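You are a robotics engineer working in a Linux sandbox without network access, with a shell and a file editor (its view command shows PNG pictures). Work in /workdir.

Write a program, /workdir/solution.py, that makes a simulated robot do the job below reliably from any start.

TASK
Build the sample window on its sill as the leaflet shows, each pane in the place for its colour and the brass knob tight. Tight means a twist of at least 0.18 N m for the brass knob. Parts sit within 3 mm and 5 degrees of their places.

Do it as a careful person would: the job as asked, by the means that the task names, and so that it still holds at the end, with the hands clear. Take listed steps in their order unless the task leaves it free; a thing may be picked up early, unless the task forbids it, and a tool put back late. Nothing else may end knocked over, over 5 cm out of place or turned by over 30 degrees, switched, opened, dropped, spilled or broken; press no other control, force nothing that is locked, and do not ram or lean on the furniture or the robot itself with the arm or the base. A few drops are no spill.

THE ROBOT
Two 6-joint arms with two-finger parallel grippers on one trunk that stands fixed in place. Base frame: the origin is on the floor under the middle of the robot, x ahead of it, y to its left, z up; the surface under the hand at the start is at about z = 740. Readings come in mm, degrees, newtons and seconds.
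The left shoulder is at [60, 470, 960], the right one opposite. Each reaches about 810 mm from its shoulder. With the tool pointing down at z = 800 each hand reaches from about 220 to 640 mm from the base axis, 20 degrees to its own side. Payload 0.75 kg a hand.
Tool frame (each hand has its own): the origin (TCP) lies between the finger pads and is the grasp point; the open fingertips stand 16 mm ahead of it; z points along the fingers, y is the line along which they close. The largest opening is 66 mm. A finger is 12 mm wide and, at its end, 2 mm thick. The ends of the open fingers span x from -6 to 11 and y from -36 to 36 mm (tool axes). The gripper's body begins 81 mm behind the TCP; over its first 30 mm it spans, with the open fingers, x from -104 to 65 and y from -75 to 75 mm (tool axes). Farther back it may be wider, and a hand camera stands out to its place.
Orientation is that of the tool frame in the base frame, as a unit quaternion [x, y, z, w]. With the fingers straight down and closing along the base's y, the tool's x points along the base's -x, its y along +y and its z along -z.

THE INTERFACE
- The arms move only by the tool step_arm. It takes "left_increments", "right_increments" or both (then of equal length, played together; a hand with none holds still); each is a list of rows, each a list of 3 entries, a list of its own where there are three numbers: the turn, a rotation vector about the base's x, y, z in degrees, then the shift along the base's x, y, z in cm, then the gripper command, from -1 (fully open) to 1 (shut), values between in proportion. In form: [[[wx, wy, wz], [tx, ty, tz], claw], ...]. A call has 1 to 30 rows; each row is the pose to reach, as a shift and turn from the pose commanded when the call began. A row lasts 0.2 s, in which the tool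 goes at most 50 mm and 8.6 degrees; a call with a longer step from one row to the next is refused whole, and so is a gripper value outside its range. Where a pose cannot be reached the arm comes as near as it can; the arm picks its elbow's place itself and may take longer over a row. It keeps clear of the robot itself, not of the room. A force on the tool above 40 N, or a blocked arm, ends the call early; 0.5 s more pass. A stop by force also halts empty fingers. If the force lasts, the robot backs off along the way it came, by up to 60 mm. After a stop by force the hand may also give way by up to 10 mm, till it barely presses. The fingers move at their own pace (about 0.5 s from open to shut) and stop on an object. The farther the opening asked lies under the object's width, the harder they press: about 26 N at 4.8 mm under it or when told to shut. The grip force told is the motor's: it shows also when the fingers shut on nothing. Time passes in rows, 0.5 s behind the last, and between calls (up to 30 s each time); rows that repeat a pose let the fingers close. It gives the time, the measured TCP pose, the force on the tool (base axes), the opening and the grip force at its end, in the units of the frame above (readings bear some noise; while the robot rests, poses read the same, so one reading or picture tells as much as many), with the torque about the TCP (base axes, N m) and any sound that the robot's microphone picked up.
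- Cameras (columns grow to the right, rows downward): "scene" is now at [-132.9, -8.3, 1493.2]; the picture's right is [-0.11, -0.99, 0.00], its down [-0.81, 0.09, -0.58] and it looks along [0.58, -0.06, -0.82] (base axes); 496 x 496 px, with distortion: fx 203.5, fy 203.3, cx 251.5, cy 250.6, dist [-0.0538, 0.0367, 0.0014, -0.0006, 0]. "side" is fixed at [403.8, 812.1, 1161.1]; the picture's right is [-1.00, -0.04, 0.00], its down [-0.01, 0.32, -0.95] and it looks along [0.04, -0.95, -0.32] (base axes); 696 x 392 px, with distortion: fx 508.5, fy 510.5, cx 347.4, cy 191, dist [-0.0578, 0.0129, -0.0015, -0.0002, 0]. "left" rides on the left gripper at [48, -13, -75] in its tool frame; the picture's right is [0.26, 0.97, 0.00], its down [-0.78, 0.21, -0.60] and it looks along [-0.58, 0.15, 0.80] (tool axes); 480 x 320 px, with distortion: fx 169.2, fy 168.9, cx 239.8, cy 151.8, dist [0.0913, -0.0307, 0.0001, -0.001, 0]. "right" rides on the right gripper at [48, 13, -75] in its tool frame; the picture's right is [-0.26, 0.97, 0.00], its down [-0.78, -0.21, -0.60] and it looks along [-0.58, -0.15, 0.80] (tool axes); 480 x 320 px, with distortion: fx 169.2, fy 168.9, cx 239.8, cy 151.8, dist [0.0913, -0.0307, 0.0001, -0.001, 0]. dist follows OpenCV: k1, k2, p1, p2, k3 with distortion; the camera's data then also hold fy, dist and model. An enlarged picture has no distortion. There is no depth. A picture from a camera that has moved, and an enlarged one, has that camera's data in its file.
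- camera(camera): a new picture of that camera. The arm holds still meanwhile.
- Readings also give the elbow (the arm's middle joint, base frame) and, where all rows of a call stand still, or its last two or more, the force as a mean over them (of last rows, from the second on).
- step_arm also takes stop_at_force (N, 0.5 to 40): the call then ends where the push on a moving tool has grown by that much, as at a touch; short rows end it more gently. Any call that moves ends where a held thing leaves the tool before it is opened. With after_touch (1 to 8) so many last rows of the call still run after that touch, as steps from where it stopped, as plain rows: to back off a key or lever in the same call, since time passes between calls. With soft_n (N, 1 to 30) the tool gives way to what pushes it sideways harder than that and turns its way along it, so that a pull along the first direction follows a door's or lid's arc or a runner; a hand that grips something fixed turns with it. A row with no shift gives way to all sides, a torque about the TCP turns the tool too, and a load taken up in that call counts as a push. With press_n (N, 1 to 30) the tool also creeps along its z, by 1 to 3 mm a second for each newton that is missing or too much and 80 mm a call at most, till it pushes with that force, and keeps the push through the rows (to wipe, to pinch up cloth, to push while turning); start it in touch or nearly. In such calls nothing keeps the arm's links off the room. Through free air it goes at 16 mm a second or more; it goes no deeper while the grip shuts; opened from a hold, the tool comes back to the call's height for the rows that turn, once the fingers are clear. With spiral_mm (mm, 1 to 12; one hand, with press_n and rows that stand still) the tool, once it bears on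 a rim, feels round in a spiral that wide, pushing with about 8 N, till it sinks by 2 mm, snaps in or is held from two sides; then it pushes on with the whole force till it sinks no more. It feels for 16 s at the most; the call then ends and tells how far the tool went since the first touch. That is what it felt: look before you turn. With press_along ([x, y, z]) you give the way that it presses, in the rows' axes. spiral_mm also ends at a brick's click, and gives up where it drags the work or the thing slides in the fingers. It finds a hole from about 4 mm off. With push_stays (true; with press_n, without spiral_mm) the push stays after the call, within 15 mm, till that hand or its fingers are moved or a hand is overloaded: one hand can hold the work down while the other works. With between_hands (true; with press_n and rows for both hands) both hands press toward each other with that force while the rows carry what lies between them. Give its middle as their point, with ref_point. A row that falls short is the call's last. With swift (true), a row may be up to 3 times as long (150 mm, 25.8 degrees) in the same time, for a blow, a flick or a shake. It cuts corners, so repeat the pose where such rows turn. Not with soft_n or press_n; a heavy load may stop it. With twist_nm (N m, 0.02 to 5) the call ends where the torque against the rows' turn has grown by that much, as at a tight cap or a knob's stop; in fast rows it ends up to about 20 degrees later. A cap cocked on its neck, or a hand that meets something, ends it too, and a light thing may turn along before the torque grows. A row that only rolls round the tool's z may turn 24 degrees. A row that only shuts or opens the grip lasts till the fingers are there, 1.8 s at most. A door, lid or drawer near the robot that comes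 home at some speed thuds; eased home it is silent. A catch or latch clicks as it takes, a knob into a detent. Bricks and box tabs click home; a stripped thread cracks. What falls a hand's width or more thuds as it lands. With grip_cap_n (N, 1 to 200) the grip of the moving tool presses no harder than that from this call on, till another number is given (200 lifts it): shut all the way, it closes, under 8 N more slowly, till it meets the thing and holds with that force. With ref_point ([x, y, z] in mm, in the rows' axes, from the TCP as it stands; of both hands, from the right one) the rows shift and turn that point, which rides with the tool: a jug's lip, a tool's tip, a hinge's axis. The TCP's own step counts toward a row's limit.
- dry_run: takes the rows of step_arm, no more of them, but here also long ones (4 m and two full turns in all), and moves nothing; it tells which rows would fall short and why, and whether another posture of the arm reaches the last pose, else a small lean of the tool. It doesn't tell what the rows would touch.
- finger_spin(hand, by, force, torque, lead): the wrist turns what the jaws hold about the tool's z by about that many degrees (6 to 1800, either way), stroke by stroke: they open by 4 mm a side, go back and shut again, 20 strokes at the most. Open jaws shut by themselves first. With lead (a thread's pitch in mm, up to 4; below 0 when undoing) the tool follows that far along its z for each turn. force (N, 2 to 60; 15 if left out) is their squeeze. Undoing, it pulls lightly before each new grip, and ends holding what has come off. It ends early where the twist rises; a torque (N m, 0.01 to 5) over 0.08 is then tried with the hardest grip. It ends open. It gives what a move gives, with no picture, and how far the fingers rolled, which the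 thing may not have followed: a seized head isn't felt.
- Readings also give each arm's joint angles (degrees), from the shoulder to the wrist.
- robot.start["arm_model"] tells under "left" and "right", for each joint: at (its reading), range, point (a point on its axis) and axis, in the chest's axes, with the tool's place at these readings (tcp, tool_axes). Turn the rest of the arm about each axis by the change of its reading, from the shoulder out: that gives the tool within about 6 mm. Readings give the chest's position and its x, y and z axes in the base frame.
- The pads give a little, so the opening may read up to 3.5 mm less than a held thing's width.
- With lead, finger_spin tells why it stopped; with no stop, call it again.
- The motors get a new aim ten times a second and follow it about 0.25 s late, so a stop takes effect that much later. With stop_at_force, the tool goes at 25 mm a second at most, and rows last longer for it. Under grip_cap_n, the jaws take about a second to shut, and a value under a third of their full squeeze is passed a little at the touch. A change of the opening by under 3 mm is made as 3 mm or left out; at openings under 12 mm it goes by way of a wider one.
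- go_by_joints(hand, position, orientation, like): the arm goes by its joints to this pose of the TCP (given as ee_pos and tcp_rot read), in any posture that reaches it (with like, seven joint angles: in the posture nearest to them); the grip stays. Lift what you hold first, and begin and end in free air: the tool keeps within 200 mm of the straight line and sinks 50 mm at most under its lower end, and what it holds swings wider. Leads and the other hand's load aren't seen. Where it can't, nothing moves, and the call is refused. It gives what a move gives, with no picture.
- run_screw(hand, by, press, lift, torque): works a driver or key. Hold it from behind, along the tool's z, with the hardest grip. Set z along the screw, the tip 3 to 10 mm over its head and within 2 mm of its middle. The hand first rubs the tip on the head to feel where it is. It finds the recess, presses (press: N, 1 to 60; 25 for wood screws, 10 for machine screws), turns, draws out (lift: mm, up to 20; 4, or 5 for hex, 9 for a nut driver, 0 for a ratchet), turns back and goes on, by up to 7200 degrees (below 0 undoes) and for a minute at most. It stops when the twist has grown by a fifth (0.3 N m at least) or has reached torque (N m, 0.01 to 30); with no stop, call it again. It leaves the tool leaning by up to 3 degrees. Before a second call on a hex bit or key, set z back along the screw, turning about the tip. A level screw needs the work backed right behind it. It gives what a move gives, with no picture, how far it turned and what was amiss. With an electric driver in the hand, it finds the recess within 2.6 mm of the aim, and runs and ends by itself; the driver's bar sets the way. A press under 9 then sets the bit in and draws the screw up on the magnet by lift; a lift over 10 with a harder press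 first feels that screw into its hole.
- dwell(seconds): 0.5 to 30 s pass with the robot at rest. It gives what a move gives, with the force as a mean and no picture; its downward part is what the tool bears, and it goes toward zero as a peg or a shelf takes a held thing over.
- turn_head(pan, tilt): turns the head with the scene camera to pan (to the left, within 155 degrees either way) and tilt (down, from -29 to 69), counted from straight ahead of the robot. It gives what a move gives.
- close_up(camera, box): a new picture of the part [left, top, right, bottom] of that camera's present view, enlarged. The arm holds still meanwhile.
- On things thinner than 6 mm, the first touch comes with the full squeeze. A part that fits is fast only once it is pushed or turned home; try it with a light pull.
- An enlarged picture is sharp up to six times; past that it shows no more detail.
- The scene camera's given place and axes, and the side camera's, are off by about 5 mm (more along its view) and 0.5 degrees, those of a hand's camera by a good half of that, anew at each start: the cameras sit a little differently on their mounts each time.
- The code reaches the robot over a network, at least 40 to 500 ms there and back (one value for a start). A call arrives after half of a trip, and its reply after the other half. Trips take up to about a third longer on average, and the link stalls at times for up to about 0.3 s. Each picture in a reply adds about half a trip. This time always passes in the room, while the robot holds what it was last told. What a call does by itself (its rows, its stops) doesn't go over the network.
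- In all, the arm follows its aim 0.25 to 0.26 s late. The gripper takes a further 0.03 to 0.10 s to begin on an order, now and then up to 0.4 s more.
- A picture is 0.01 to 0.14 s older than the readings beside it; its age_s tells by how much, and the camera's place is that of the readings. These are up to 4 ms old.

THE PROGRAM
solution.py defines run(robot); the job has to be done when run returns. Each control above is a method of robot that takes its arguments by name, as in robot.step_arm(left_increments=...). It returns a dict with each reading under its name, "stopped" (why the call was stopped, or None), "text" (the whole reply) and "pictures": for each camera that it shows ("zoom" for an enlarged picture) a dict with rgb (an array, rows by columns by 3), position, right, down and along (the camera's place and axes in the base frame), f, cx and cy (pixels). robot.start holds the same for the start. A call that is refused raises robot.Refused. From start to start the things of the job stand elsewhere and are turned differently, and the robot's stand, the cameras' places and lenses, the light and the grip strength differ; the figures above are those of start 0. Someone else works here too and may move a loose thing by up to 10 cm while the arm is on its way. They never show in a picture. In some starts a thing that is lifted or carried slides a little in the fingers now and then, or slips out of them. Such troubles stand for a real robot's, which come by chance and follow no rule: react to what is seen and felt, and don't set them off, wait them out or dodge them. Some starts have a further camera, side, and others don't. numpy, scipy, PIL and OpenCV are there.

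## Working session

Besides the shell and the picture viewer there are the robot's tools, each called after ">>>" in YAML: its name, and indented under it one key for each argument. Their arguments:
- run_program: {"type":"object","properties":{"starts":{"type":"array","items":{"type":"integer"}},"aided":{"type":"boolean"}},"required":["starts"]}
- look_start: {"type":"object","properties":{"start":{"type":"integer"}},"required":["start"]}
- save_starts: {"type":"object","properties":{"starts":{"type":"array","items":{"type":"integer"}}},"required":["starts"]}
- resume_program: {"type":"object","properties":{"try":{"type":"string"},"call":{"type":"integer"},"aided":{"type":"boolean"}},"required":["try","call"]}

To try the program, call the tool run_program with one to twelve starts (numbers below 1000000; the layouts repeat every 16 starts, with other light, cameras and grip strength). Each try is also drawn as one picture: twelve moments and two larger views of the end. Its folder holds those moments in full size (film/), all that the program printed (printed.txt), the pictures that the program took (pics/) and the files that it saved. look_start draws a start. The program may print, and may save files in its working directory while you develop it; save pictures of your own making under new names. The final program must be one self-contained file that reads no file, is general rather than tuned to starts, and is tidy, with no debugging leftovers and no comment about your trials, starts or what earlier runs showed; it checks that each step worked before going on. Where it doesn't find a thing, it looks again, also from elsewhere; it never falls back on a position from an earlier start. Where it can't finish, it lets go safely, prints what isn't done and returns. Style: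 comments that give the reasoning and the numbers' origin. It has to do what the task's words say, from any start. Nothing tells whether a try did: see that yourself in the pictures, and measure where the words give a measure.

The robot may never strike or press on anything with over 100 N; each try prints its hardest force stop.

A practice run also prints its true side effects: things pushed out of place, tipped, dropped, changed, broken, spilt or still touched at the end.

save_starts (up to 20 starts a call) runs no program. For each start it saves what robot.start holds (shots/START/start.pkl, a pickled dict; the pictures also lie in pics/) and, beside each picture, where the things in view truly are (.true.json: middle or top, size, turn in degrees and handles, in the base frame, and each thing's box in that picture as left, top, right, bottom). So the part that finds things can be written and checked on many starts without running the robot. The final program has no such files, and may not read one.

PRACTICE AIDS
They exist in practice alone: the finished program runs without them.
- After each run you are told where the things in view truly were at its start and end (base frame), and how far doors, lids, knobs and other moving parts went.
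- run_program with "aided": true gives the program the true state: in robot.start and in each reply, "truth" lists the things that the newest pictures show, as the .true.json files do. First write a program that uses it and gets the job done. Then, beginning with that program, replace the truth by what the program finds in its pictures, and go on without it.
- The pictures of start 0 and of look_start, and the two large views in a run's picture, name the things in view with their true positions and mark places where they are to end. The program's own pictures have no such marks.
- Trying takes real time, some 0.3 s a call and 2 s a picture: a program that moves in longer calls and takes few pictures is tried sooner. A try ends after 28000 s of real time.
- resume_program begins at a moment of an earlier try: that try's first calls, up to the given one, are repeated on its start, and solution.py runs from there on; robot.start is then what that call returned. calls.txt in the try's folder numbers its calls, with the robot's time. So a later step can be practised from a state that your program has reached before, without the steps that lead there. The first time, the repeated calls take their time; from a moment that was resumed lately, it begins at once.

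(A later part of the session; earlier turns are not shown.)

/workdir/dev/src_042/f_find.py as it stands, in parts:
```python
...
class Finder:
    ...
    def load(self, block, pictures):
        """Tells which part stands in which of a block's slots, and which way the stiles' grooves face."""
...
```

>>> run_program:
  starts: [168,169,170,171,172,173,174,175]

```text
start 168: the program ran to its end; ended at 2425 s after 1244 calls; force stops 0; side effects: none; picture: runs/043_start168/film.png
truly, at the start (base frame, mm): window stile middle [555.0, 230.0, 837.0], turned -104.0 degrees; window mullion middle [487.0, 247.0, 845.0], turned -104.0 degrees; window stile middle [419.0, 264.0, 837.0], turned 76.0 degrees; frosted pane middle [634.0, -348.0, 781.0], turned -97.0 degrees; bronze pane middle [534.0, -336.0, 781.0], turned -97.0 degrees; tinted pane middle [683.0, -354.0, 781.0], turned -97.0 degrees; solar pane middle [584.0, -342.0, 781.0], turned -97.0 degrees; glazing bar middle [401.0, 106.0, 748.0], turned 87.0 degrees; glazing bar middle [380.0, -116.0, 748.0], turned -102.0 degrees; head rail middle [457.0, -20.0, 749.0], turned -94.0 degrees; brass knob middle [677.0, -183.0, 752.0], turned 49.0 degrees; post block middle [487.0, 247.0, 754.0], turned -104.0 degrees; pane block middle [609.0, -345.0, 750.0], turned -97.0 degrees; window sill middle [575.0, -60.0, 755.0], turned -90.0 degrees
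truly, at the end (base frame, mm): window stile middle [575.0, 64.0, 839.0], turned -90.0 degrees; window mullion middle [575.0, -60.0, 848.0], turned 88.0 degrees; window stile middle [575.0, -184.0, 839.0], turned 90.0 degrees; frosted pane middle [575.0, 2.0, 802.0], turned -90.0 degrees; bronze pane middle [575.0, -122.0, 802.0], turned -90.0 degrees; tinted pane middle [575.0, 2.0, 884.0], turned -90.0 degrees; solar pane middle [575.0, -122.0, 884.0], turned -90.0 degrees; glazing bar middle [575.0, -122.0, 843.0], turned 90.0 degrees; glazing bar middle [575.0, 2.0, 843.0], turned 90.0 degrees; head rail middle [575.0, -60.0, 926.0], turned -90.0 degrees; brass knob middle [575.0, -60.0, 947.0], turned -72.0 degrees; post block middle [486.0, 247.0, 754.0], turned -104.0 degrees
Setback: the left arm has no free way.
Setback: the right arm has no free way.
The window is built and the knob is tight.

start 169: the program ran to its end; ended at 1981 s after 1192 calls; force stops 0; side effects: none; picture: runs/043_start169/film.png
truly, at the start (base frame, mm): window stile middle [505.0, 191.0, 837.0], turned -103.0 degrees; window mullion middle [436.0, 206.0, 845.0], turned -103.0 degrees; window stile middle [368.0, 222.0, 837.0], turned 77.0 degrees; frosted pane middle [623.0, -443.0, 781.0], turned -67.0 degrees; bronze pane middle [531.0, -483.0, 781.0], turned -67.0 degrees; tinted pane middle [669.0, -423.0, 781.0], turned -67.0 degrees; solar pane middle [577.0, -463.0, 781.0], turned -67.0 degrees; glazing bar middle [629.0, -88.0, 748.0], turned 98.0 degrees; glazing bar middle [438.0, -549.0, 748.0], turned -83.0 degrees; head rail middle [410.0, -112.0, 749.0], turned -99.0 degrees; brass knob middle [392.0, -370.0, 752.0], turned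 35.0 degrees; post block middle [436.0, 206.0, 754.0], turned -103.0 degrees; pane block middle [600.0, -453.0, 750.0], turned -67.0 degrees
truly, at the end (base frame, mm): window stile middle [525.0, 14.0, 839.0], turned -90.0 degrees; window mullion middle [525.0, -110.0, 848.0], turned -92.0 degrees; window stile middle [524.0, -234.0, 839.0], turned 90.0 degrees; frosted pane middle [525.0, -48.0, 802.0], turned 90.0 degrees; bronze pane middle [524.0, -173.0, 802.0], turned 90.0 degrees; tinted pane middle [525.0, -48.0, 884.0], turned 90.0 degrees; solar pane middle [524.0, -172.0, 884.0], turned 90.0 degrees; glazing bar middle [524.0, -172.0, 843.0], turned 90.0 degrees; glazing bar middle [525.0, -48.0, 843.0], turned 90.0 degrees; head rail middle [524.0, -110.0, 926.0], turned -90.0 degrees; brass knob middle [524.0, -110.0, 947.0], turned -104.0 degrees; post block middle [437.0, 206.0, 754.0], turned -103.0 degrees; pane block middle [599.0, -454.0, 750.0], turned -67.0 degrees
Setback: the right arm has no free way.
Setback: the rail is not where it was.
Setback: the hand was stopped at the knob.
The window is built and the knob is tight.

start 170: the program ran to its end; ended at 1736 s after 1054 calls; force stops 0; side effects: none; picture: runs/043_start170/film.png
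truly, at the start (base frame, mm): window stile middle [392.0, 329.0, 837.0], turned -67.0 degrees; window mullion middle [327.0, 303.0, 845.0], turned -67.0 degrees; window stile middle [263.0, 276.0, 837.0], turned 113.0 degrees; frosted pane middle [443.0, -353.0, 781.0], turned -83.0 degrees; bronze pane middle [344.0, -366.0, 781.0], turned -83.0 degrees; tinted pane middle [493.0, -347.0, 781.0], turned -83.0 degrees; solar pane middle [393.0, -360.0, 781.0], turned -83.0 degrees; glazing bar middle [581.0, 205.0, 748.0], turned -51.0 degrees; glazing bar middle [272.0, -196.0, 748.0], turned -2.0 degrees; head rail middle [302.0, -6.0, 749.0], turned -86.0 degrees; brass knob middle [544.0, -69.0, 752.0], turned -143.0 degrees; window sill middle [425.0, -10.0, 755.0], turned -90.0 degrees; pane block middle [418.0, -357.0, 750.0], turned -83.0 degrees; post block middle [327.0, 303.0, 754.0], turned -67.0 degrees
truly, at the end (base frame, mm): window stile middle [425.0, 114.0, 839.0], turned -90.0 degrees; window mullion middle [425.0, -10.0, 848.0], turned -92.0 degrees; window stile middle [425.0, -134.0, 840.0], turned 90.0 degrees; frosted pane middle [425.0, 52.0, 802.0], turned -90.0 degrees; bronze pane middle [425.0, -72.0, 802.0], turned -90.0 degrees; tinted pane middle [425.0, 52.0, 884.0], turned -90.0 degrees; solar pane middle [425.0, -72.0, 884.0], turned -90.0 degrees; glazing bar middle [425.0, 52.0, 843.0], turned -90.0 degrees; glazing bar middle [425.0, -72.0, 843.0], turned -90.0 degrees; head rail middle [424.0, -10.0, 926.0], turned -90.0 degrees; brass knob middle [425.0, -10.0, 947.0], turned -118.0 degrees; pane block middle [418.0, -357.0, 750.0], turned -83.0 degrees; post block middle [327.0, 303.0, 754.0], turned -67.0 degrees
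The window is built and the knob is tight.

start 171: the program ran to its end; ended at 2134 s after 1484 calls; force stops 0; side effects: none; picture: runs/043_start171/film.png
truly, at the start (base frame, mm): window stile middle [476.0, 401.0, 837.0], turned -93.0 degrees; window mullion middle [406.0, 405.0, 845.0], turned -93.0 degrees; window stile middle [336.0, 408.0, 837.0], turned 87.0 degrees; frosted pane middle [610.0, -188.0, 781.0], turned -80.0 degrees; bronze pane middle [511.0, -206.0, 781.0], turned -80.0 degrees; tinted pane middle [659.0, -179.0, 781.0], turned -80.0 degrees; solar pane middle [561.0, -197.0, 781.0], turned -80.0 degrees; glazing bar middle [314.0, 232.0, 748.0], turned 114.0 degrees; glazing bar middle [400.0, -129.0, 748.0], turned 0.0 degrees; head rail middle [416.0, 110.0, 749.0], turned -98.0 degrees; brass knob middle [636.0, 255.0, 752.0], turned 148.0 degrees; post block middle [406.0, 405.0, 754.0], turned -93.0 degrees; window sill middle [525.0, 90.0, 755.0], turned -90.0 degrees
truly, at the end (base frame, mm): window stile middle [525.0, 214.0, 839.0], turned -90.0 degrees; window mullion middle [525.0, 90.0, 848.0], turned 88.0 degrees; window stile middle [525.0, -34.0, 839.0], turned 90.0 degrees; frosted pane middle [525.0, 153.0, 802.0], turned -90.0 degrees; bronze pane middle [525.0, 28.0, 802.0], turned -90.0 degrees; tinted pane middle [525.0, 153.0, 884.0], turned -90.0 degrees; solar pane middle [524.0, 29.0, 884.0], turned -90.0 degrees; glazing bar middle [525.0, 153.0, 843.0], turned -90.0 degrees; glazing bar middle [525.0, 28.0, 843.0], turned -90.0 degrees; head rail middle [525.0, 91.0, 926.0], turned -90.0 degrees; brass knob middle [525.0, 90.0, 947.0], turned 84.0 degrees; post block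 middle [407.0, 405.0, 754.0], turned -93.0 degrees
Setback: the right arm cannot reach there.
The window is built and the knob is tight.

start 172: the program ran to its end; ended at 1854 s after 1242 calls; force stops 0; side effects: none; picture: runs/043_start172/film.png
truly, at the start (base frame, mm): window stile middle [726.0, 315.0, 837.0], turned -112.0 degrees; window mullion middle [661.0, 342.0, 845.0], turned -112.0 degrees; window stile middle [597.0, 368.0, 837.0], turned 68.0 degrees; frosted pane middle [612.0, -246.0, 781.0], turned -57.0 degrees; bronze pane middle [528.0, -301.0, 781.0], turned -57.0 degrees; tinted pane middle [654.0, -219.0, 781.0], turned -57.0 degrees; solar pane middle [570.0, -274.0, 781.0], turned -57.0 degrees; glazing bar middle [395.0, 82.0, 748.0], turned 143.0 degrees; glazing bar middle [397.0, -151.0, 748.0], turned 24.0 degrees; head rail middle [480.0, 85.0, 749.0], turned -92.0 degrees; brass knob middle [393.0, -22.0, 752.0], turned 153.0 degrees; window sill middle [575.0, 40.0, 755.0], turned -90.0 degrees; pane block middle [591.0, -260.0, 750.0], turned -57.0 degrees
truly, at the end (base frame, mm): window stile middle [575.0, -84.0, 839.0], turned 90.0 degrees; window mullion middle [575.0, 40.0, 848.0], turned -92.0 degrees; window stile middle [575.0, 164.0, 839.0], turned -90.0 degrees; frosted pane middle [575.0, 102.0, 802.0], turned 90.0 degrees; bronze pane middle [575.0, -22.0, 802.0], turned 90.0 degrees; tinted pane middle [575.0, 102.0, 884.0], turned 90.0 degrees; solar pane middle [574.0, -22.0, 884.0], turned 90.0 degrees; glazing bar middle [575.0, 103.0, 843.0], turned 90.0 degrees; glazing bar middle [575.0, -22.0, 843.0], turned 90.0 degrees; head rail middle [575.0, 40.0, 926.0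], turned -90.0 degrees; brass knob middle [575.0, 40.0, 947.0], turned 162.0 degrees
The window is built and the knob is tight.

start 173: the program ran to its end; ended at 2098 s after 1157 calls; force stops 0; side effects: none; picture: runs/043_start173/film.png
truly, at the start (base frame, mm): window stile middle [573.0, 324.0, 837.0], turned -93.0 degrees; window mullion middle [503.0, 328.0, 845.0], turned -93.0 degrees; window stile middle [433.0, 332.0, 837.0], turned 87.0 degrees; frosted pane middle [422.0, -286.0, 781.0], turned -65.0 degrees; bronze pane middle [331.0, -328.0, 781.0], turned -65.0 degrees; tinted pane middle [467.0, -264.0, 781.0], turned -65.0 degrees; solar pane middle [376.0, -307.0, 781.0], turned -65.0 degrees; glazing bar middle [234.0, 22.0, 748.0], turned -116.0 degrees; glazing bar middle [559.0, -126.0, 748.0], turned 40.0 degrees; head rail middle [312.0, 104.0, 749.0], turned 94.0 degrees; brass knob middle [326.0, 410.0, 752.0], turned 152.0 degrees; window sill middle [425.0, 40.0, 755.0], turned -90.0 degrees; post block middle [503.0, 328.0, 754.0], turned -93.0 degrees; pane block middle [399.0, -296.0, 750.0], turned -65.0 degrees; leaflet middle [752.0, 141.0, 873.0], turned -98.0 degrees
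truly, at the end (base frame, mm): window stile middle [425.0, 164.0, 839.0], turned -90.0 degrees; window mullion middle [425.0, 40.0, 848.0], turned -91.0 degrees; window stile middle [425.0, -84.0, 839.0], turned 90.0 degrees; frosted pane middle [425.0, 103.0, 802.0], turned -90.0 degrees; bronze pane middle [425.0, -22.0, 802.0], turned 90.0 degrees; tinted pane middle [425.0, 102.0, 884.0], turned -90.0 degrees; solar pane middle [424.0, -22.0, 884.0], turned 90.0 degrees; glazing bar middle [425.0, -22.0, 843.0], turned -90.0 degrees; glazing bar middle [425.0, 102.0, 843.0], turned -90.0 degrees; head rail middle [425.0, 40.0, 926.0], turned 90.0 degrees; brass knob middle [425.0, 40.0, 947.0], turned -180.0 degrees; pane block middle [400.0, -296.0, 750.0], turned -65.0 degrees; post block middle [503.0, 328.0, 754.0], turned -93.0 degrees
The window is built and the knob is tight.

start 174: the program ran to its end; ended at 1905 s after 1052 calls; force stops 0; side effects: none; picture: runs/043_start174/film.png
truly, at the start (base frame, mm): window stile middle [393.0, 390.0, 837.0], turned -73.0 degrees; window mullion middle [326.0, 369.0, 845.0], turned -73.0 degrees; window stile middle [259.0, 348.0, 837.0], turned 107.0 degrees; frosted pane middle [491.0, -222.0, 781.0], turned -116.0 degrees; bronze pane middle [401.0, -179.0, 781.0], turned -116.0 degrees; tinted pane middle [536.0, -243.0, 781.0], turned -116.0 degrees; solar pane middle [446.0, -200.0, 781.0], turned -116.0 degrees; glazing bar middle [570.0, 310.0, 748.0], turned -128.0 degrees; glazing bar middle [310.0, -134.0, 748.0], turned -87.0 degrees; head rail middle [306.0, 116.0, 749.0], turned -92.0 degrees; brass knob middle [228.0, -188.0, 752.0], turned -137.0 degrees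; window sill middle [425.0, 90.0, 755.0], turned -90.0 degrees; pane block middle [469.0, -211.0, 750.0], turned -116.0 degrees; post block middle [326.0, 369.0, 754.0], turned -73.0 degrees
truly, at the end (base frame, mm): window stile middle [425.0, -34.0, 839.0], turned 90.0 degrees; window mullion middle [425.0, 90.0, 848.0], turned -92.0 degrees; window stile middle [425.0, 214.0, 839.0], turned -90.0 degrees; frosted pane middle [425.0, 152.0, 802.0], turned -90.0 degrees; bronze pane middle [425.0, 28.0, 802.0], turned -90.0 degrees; tinted pane middle [426.0, 152.0, 884.0], turned -90.0 degrees; solar pane middle [425.0, 28.0, 884.0], turned -90.0 degrees; glazing bar middle [425.0, 152.0, 843.0], turned 90.0 degrees; glazing bar middle [425.0, 27.0, 843.0], turned 90.0 degrees; head rail middle [425.0, 90.0, 926.0], turned 90.0 degrees; brass knob middle [425.0, 90.0, 947.0], turned 130.0 degrees; post block middle [326.0, 369.0, 754.0], turned -73.0 degrees
The window is built and the knob is tight.

start 175: the program ran to its end; ended at 2009 s after 1374 calls; force stops 0; side effects: none; picture: runs/043_start175/film.png
truly, at the start (base frame, mm): window stile middle [650.0, 331.0, 837.0], turned -74.0 degrees; window mullion middle [583.0, 312.0, 845.0], turned -74.0 degrees; window stile middle [516.0, 294.0, 837.0], turned 106.0 degrees; frosted pane middle [651.0, -318.0, 781.0], turned -80.0 degrees; bronze pane middle [553.0, -336.0, 781.0], turned -80.0 degrees; tinted pane middle [700.0, -310.0, 781.0], turned -80.0 degrees; solar pane middle [602.0, -327.0, 781.0], turned -80.0 degrees; glazing bar middle [387.0, 124.0, 748.0], turned -123.0 degrees; glazing bar middle [402.0, -252.0, 748.0], turned -72.0 degrees; head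 rail middle [464.0, -103.0, 749.0], turned 91.0 degrees; brass knob middle [392.0, -44.0, 752.0], turned 14.0 degrees; window sill middle [575.0, -10.0, 755.0], turned -90.0 degrees; post block middle [583.0, 312.0, 754.0], turned -74.0 degrees
truly, at the end (base frame, mm): window stile middle [575.0, 114.0, 839.0], turned -90.0 degrees; window mullion middle [575.0, -10.0, 848.0], turned 88.0 degrees; window stile middle [574.0, -134.0, 839.0], turned 90.0 degrees; frosted pane middle [575.0, 52.0, 802.0], turned -90.0 degrees; bronze pane middle [574.0, -73.0, 802.0], turned 90.0 degrees; tinted pane middle [575.0, 51.0, 884.0], turned -90.0 degrees; solar pane middle [574.0, -72.0, 884.0], turned -90.0 degrees; glazing bar middle [575.0, 52.0, 843.0], turned -90.0 degrees; glazing bar middle [574.0, -72.0, 843.0], turned 90.0 degrees; head rail middle [575.0, -10.0, 926.0], turned 90.0 degrees; brass knob middle [575.0, -10.0, 947.0], turned -68.0 degrees; post block middle [583.0, 312.0, 754.0], turned -74.0 degrees
Not done: the frosted is not in its place.
```

```bash
cd /workdir; ls runs/043_start175 runs/043_start175/pics | tail -12; tail -8 runs/043_start175/calls.txt; python3 - <<'E'
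import cv2,glob,numpy as np
f=sorted(glob.glob('/workdir/runs/043_start175/pics/*.png'),key=lambda s:int(s.split('/')[-1].split('_')[0]))[-3:]
print(f)
cv2.imwrite('/tmp/last175.png',np.hstack([cv2.imread(x) for x in f]))
E
grep -v "step_arm$\|close_up$" runs/043_start169/calls.txt | tail -20
```

```text
989_zoom.json
989_zoom.png
990_zoom.json
990_zoom.png
992_zoom.json
992_zoom.png
994_zoom.json
994_zoom.png
996_zoom.json
996_zoom.png
998_zoom.json
998_zoom.png
1367 2003.3 s step_arm
1368 2003.4 s close_up
1369 2003.5 s close_up
1370 2003.7 s close_up
1371 2008.3 s step_arm
1372 2008.4 s close_up
1373 2008.5 s close_up
1374 2008.7 s close_up
['/workdir/runs/043_start175/pics/1431_zoom.png', '/workdir/runs/043_start175/pics/1432_zoom.png', '/workdir/runs/043_start175/pics/1433_zoom.png']
3 3.6 s go_by_joints
4 5.7 s go_by_joints
5 6.9 s turn_head
6 7.0 s camera
1104 1802.5 s go_by_joints
```

View /workdir/runs/043_start175/film.png

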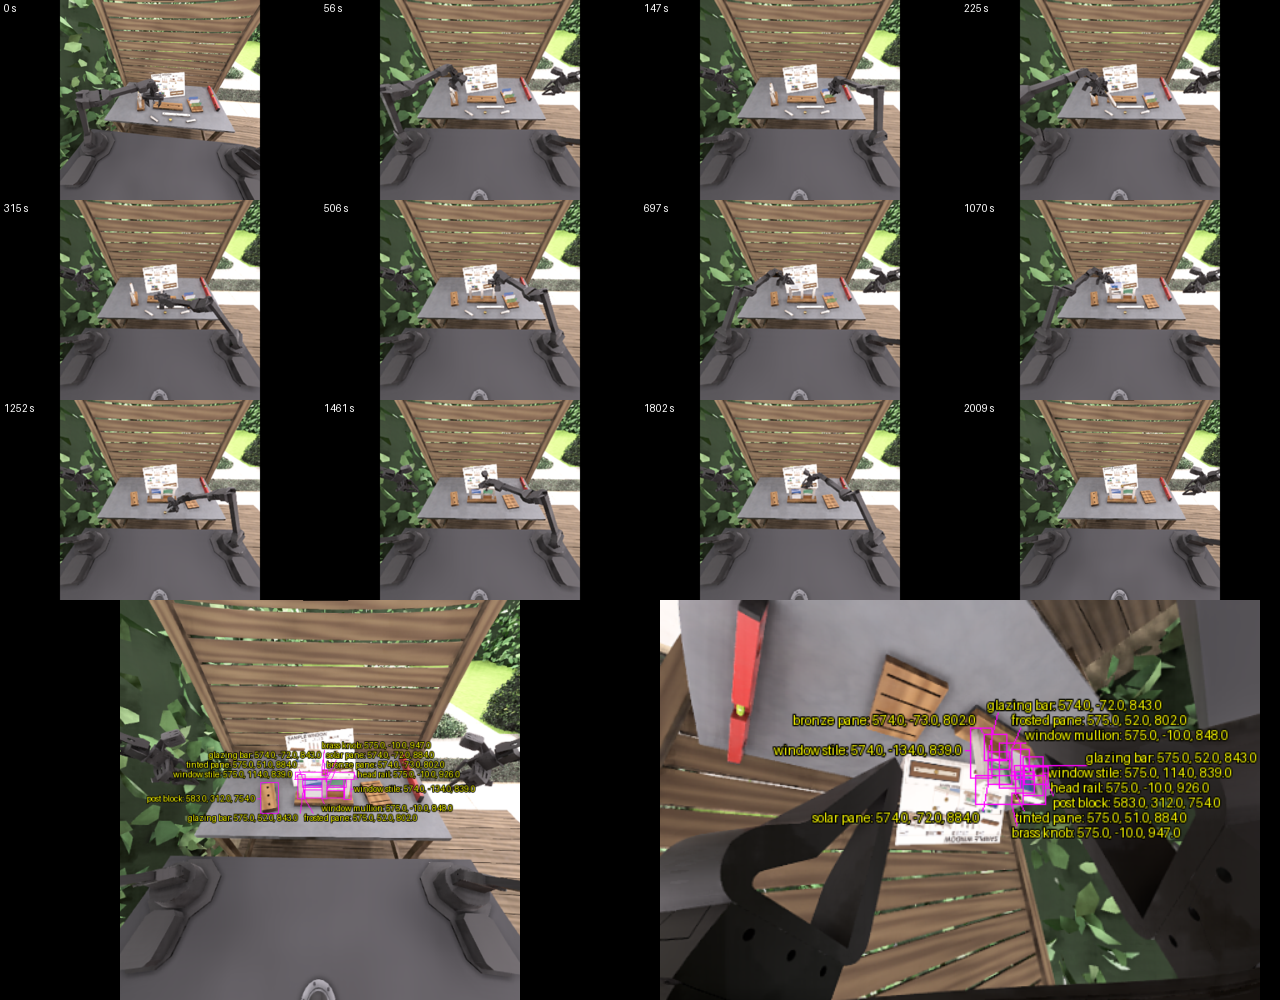

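View /tmp/last175.png

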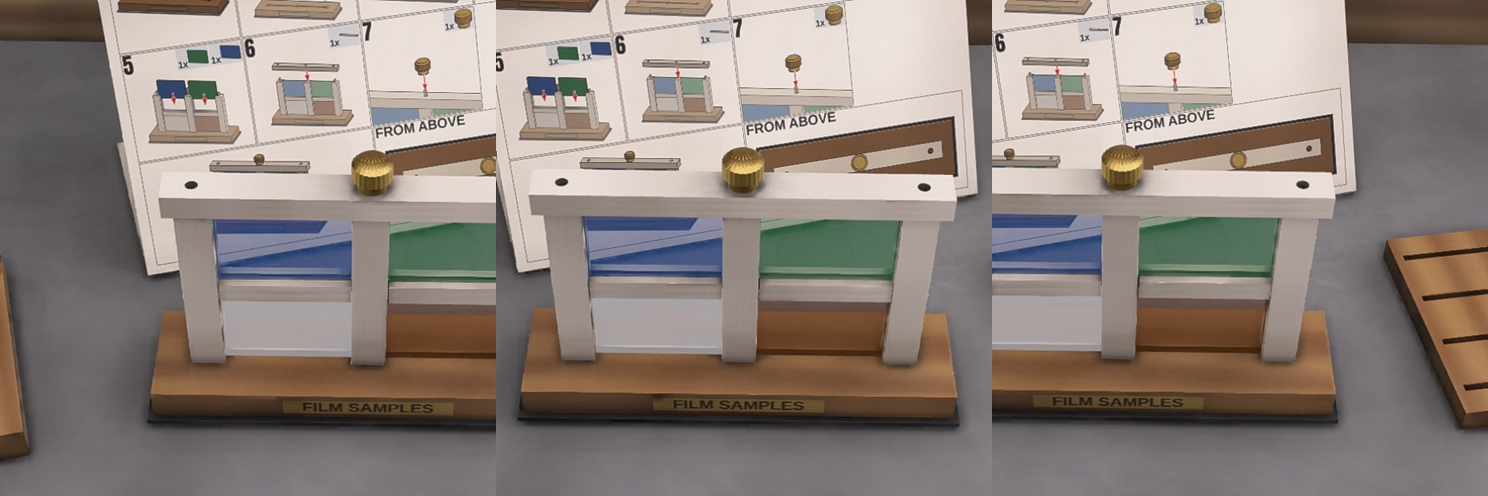

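```bash
cd /workdir; sed -n 1096,1112p runs/043_start169/calls.txt; ls runs/043_start169; cat src/d_world.py | sed -n 95,209p
```

```text
1096 1787.4 s close_up
1097 1789.4 s step_arm
1098 1791.0 s step_arm
1099 1793.3 s step_arm
1100 1795.6 s step_arm
1101 1797.9 s step_arm
1102 1800.1 s step_arm
1103 1801.7 s step_arm
1104 1802.5 s go_by_joints
1105 1804.2 s step_arm
1106 1807.3 s step_arm
1107 1807.4 s close_up
1108 1807.7 s close_up
1109 1813.2 s step_arm
1110 1813.4 s close_up
1111 1813.6 s close_up
1112 1813.8 s close_up
calls.txt
film
film.png
pics
printed.txt
solution.py

    def pose(self, name):
        return self.locate(name)[0]

    def readings_for(self, hand, pose):
        """The joint readings at which the tool truly has this pose; NaN if it is too far."""
        q = inverse(hand, frame(10 * unit(shoulder(hand) - pose[:3, 3])) @ pose)  # a guess, surer in reach
        for _ in range(5):
            if np.isnan(q).any():
                break
            q = inverse(hand, pose @ inv(self.bent_chain(hand, q)[0][6]) @ forward(hand, q))
        return q

    def put(self, name, carrier, relative, sizes, about=np.eye(4)):
        """Begins a part's estimate afresh."""
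        self.carrier[name], self.relative[name] = carrier, relative
        self.cov[self.slot[name]] = self.cov[:, self.slot[name]] = 0
        self.loosen(name, sizes, about)

    def load_of(self, carrier):
        return [name for name, its in self.carrier.items() if its == carrier]

    def forget(self, name):
        for part in self.load_of(name):
            self.forget(part)
        self.carrier.pop(name, None)
        self.relative.pop(name, None)

    def loosen(self, name, sizes, about=np.eye(4)):
        """Adds doubt to a part's pose, about and along the axes of a frame in the part."""
        root = adjoint(about) * sizes
        self.cov[self.slot[name], self.slot[name]] += root @ root.T

    def moved(self, hand, q):
        """Takes new joint readings; the farther the arm went, the less is known of its play."""
        if hand in self.joints:
            kept, slot = np.exp(-np.abs(q - self.joints[hand]).max() / (30 * DEG)), self.slot[hand, 'play']
            self.errors[hand, 'play'] *= kept
            self.cov[slot] *= kept
            self.cov[:, slot] *= kept
            self.cov[slot, slot] += np.diag(ARM_ERRORS['play'] ** 2 * (1 - kept ** 2))
        self.joints[hand] = q

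    def held(self, hand):
        return next(iter(self.load_of(hand)), None)

    def pieces(self, names, joints=None):
        poses = {name: self.locate(name, joints)[0] for name in names}
        return [(name, pose, s) for name, pose in poses.items() for s in SHAPES[PARTS[name]]]

    def scene(self, picture):
        """All that a picture may show, as (name, pose, solid)."""
        scene = [('table', np.eye(4), self.table), ('deck', np.eye(4), DECK)]
        scene += self.pieces(self.carrier, picture['joints'])
        for hand in SIDES:
            frames = self.bent_chain(hand, picture['joints'][hand])[0]
            own = hand == picture['camera']
            scene += [(hand if own and s.stuff == 'finger' else 'robot', pose, s)
                      for pose, s in fingers(frames[6], picture['opening'][hand], FINGER_SOLIDS)]
            if not own:
                scene += [('robot', frames[6], s) for s in HAND_BODY + [LENS_BOX[hand]]]
                scene += [('robot', frames[k], s) for k, s in ARM_LINKS.items()]
        return scene

    def measure(self, picture, names, root):
        """One picture's edge points as rows of the fit; root spans the present doubt."""
        camera, camera_slopes = self.camera(picture['camera'], picture['joints'])
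        scene = self.scene(picture)
        edges = visible_edges(picture, camera, scene, names)
        if not len(edges['point']):
            return None
        owners, push = np.array([name for name, _, _ in scene])[edges['piece']], edge_slopes(picture, camera, edges)
        slopes = -push @ camera_slopes
        for name in set(owners):
            slopes[owners == name] += push[owners == name] @ self.locate(name, picture['joints'])[1]
        # Points of one line share its error; the shapes themselves are good to some 0.15 mm.
        _, line, count = np.unique(edges['line'], return_inverse=True, return_counts=True)
        noise = np.hypot(.6, np.where(owners == picture['camera'], .6, .15) * norm(push[:, :3], 1))
        return (slopes, *edge_matches(picture, edges, norm(slopes @ root, 1)), count[line] ** -.5, noise, owners)

    def absorb(self, pictures, names=None):
        """Fits the state to the pictures. Gives the Match of each part with its load."""
        names = set(self.carrier) - OBSTACLES | set(SIDES) if names is None else set(names)
        root, seen = np.linalg.cholesky(self.cov), collections.defaultdict(Match)
        unroot, total, doubt = np.linalg.inv(root), np.zeros(len(root)), root
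        groups = [np.linalg.qr((self.camera(c)[1] @ root).T)[0] for c in sorted({p['camera'] for p in pictures})]
        keys = [(hand, 'mount') for hand in SIDES if hand in names] + [name for name in self.carrier if name in names]
        groups += [np.linalg.qr(unroot[:, self.slot[key]])[0] for key in keys]
        # Edges are matched anew after each step, until it moves hardly any by over 1.5 pixels.
        for attempt in range(6):
            rows = [r for r in (self.measure(p, names, doubt) for p in pictures) if r]
            if not rows:
                return seen
            slopes, offsets, weights, share, noise, owners = (np.concatenate(c) for c in zip(*rows))
            fit = EdgeFit(slopes @ root, offsets, weights, share, noise, -total)
            step, information, matched = fit.solve(groups if attempt == 0 else [], self.rng)
            total += step
            change = root @ step
            for key in self.errors:
                self.errors[key] = self.errors[key] + change[self.slot[key]]
            for name in self.relative:
                self.relative[name] = self.relative[name] @ nudge(change[self.slot[name]])
            doubt = root @ np.linalg.cholesky(np.linalg.inv(information))
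            if np.percentile(np.abs(fit.slopes @ step), 98) < 1.5:
                break
        self.cov = doubt @ doubt.T
        for name in names:
            its = np.isin(owners, [name, *self.load_of(name)])
            if its.any():
                weight = share[its] ** 1.5
                score = weight @ (matched[its] - SEEN - .05) / np.sqrt(weight.sum())
                seen[name] = Match(its.sum(), matched[its].mean(), score)
        return seen
```

```bash
cd /workdir; python3 - <<'E'
import cv2,glob,numpy as np
ims=[]
for d in sorted(glob.glob('runs/04[23]_start*')):
    f=sorted(glob.glob(d+'/pics/*.png'),key=lambda s:int(s.split('/')[-1].split('_')[0]))[-2]
    im=cv2.resize(cv2.imread(f),(372,372),interpolation=cv2.INTER_AREA); cv2.putText(im,d[-3:],(5,25),0,.9,(0,0,255),2); ims.append(im)
cv2.imwrite('/tmp/all16.png',np.vstack([np.hstack(ims[k:k+4]) for k in range(0,16,4)]))
calls=[l.split() for l in open('runs/043_start169/calls.txt') if l[0].isdigit()]
fs=sorted(glob.glob('runs/043_start169/pics/*.png'),key=lambda s:int(s.split('/')[-1].split('_')[0]))
print(len(fs),len(calls),fs[-1]); import json; print(json.load(open(fs[-1][:-4]+'.json')))
E
```

```text
617 1192 runs/043_start169/pics/1249_zoom.png
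{'position': [-125.9, -0.1, 1502.1], 'right': [-0.0013, -1.0, 0.0], 'down': [-0.7439, 0.0009, -0.6683], 'along': [0.6683, -0.0009, -0.7439], 'f': 1321.6, 'cx': -56.1, 'cy': 350.6, 'age_s': 0.13}
```

View /tmp/all16.png

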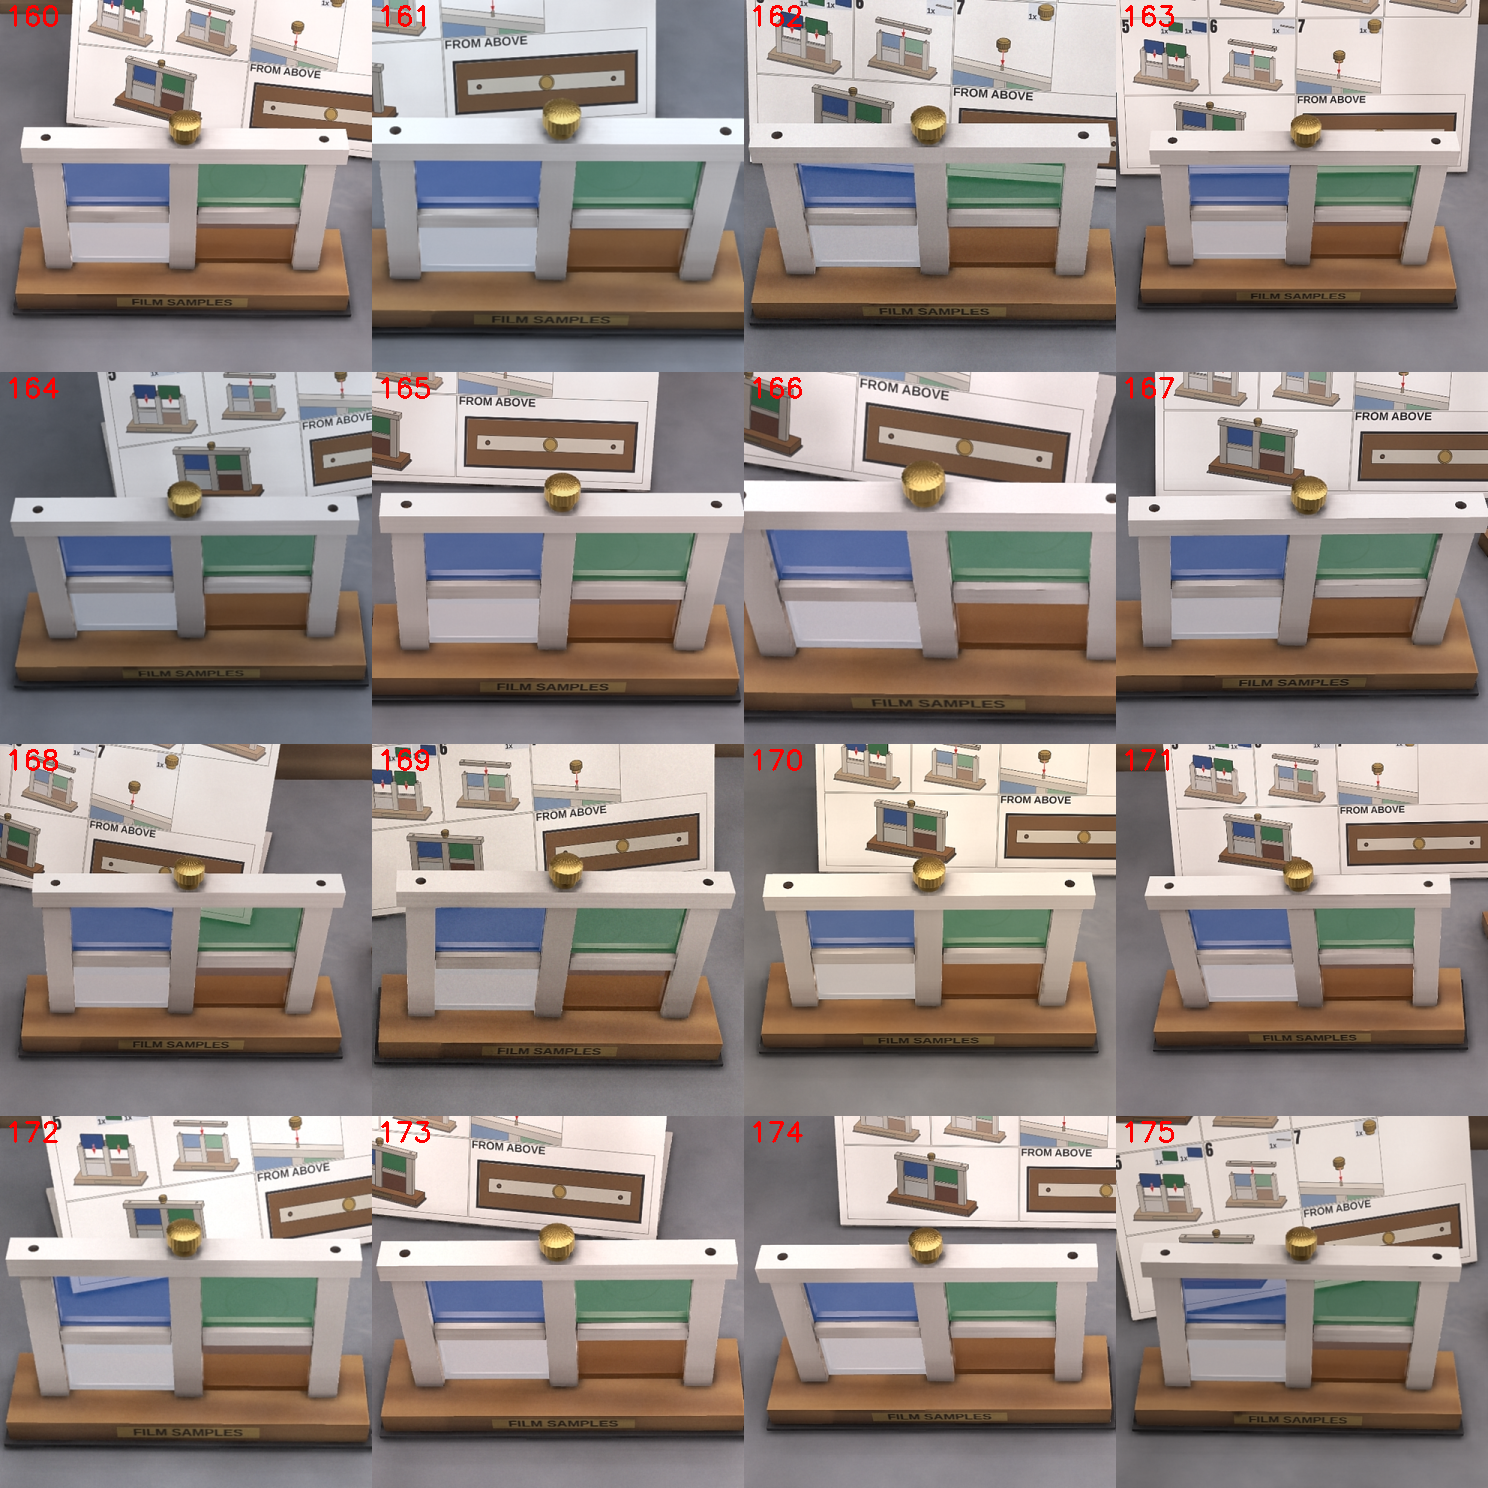

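```bash
cd /workdir; cmp solution.py runs/043_start175/solution.py && cmp solution.py runs/042_start160/solution.py && echo "same file as run"; grep -n -i -E "open\(|pickle|np\.load|imread|imwrite|truth|dbg|trial|earlier run|start [0-9]|layout|TODO|sleep" solution.py; sed -n 1,28p solution.py; grep -h "^Setback\|^Not\|^Stopped" runs/04[23]_*/printed.txt | sort | uniq -c; grep -l Setback runs/04[23]_*/printed.txt | wc -l
```

```text
same file as run
"""Builds the sample window: posts, lower panes, bars, upper panes, head rail, knob.

The parts fit within about half a millimetre, but the arms are soft and lie degrees away from
their readings. So one filter estimates the errors of arms and cameras together with the pose of
every part, from the parts' edges in close-ups, and each move is aimed through that estimate.

World is that estimate, Rig drives the robot by it, Finder finds things by their colours, Planner
chooses grips and paths, and Job takes the leaflet's steps and checks each of them.
Poses are 4 x 4 matrices. Lengths are mm and angles radians unless a name or comment says degrees.
"""
import collections
import contextlib
import functools
import itertools

import cv2
import numpy as np
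from scipy import ndimage
from scipy.sparse import csgraph
from scipy.spatial import ConvexHull, KDTree
from scipy.spatial.transform import Rotation

# ---------------------------------------------------------------- rigid motions

DEG = np.pi / 180


def norm(v, axis=None):
      1 Not done: the frosted is not in its place.
      1 Setback: the far stile is not where it was.
      1 Setback: the hand was stopped at the knob.
      1 Setback: the knob is not where it was.
      1 Setback: the knob slipped out of the left hand.
      1 Setback: the left arm has no free way.
      1 Setback: the rail is not where it was.
      4 Setback: the right arm cannot reach there.
      2 Setback: the right arm has no free way.
7
```

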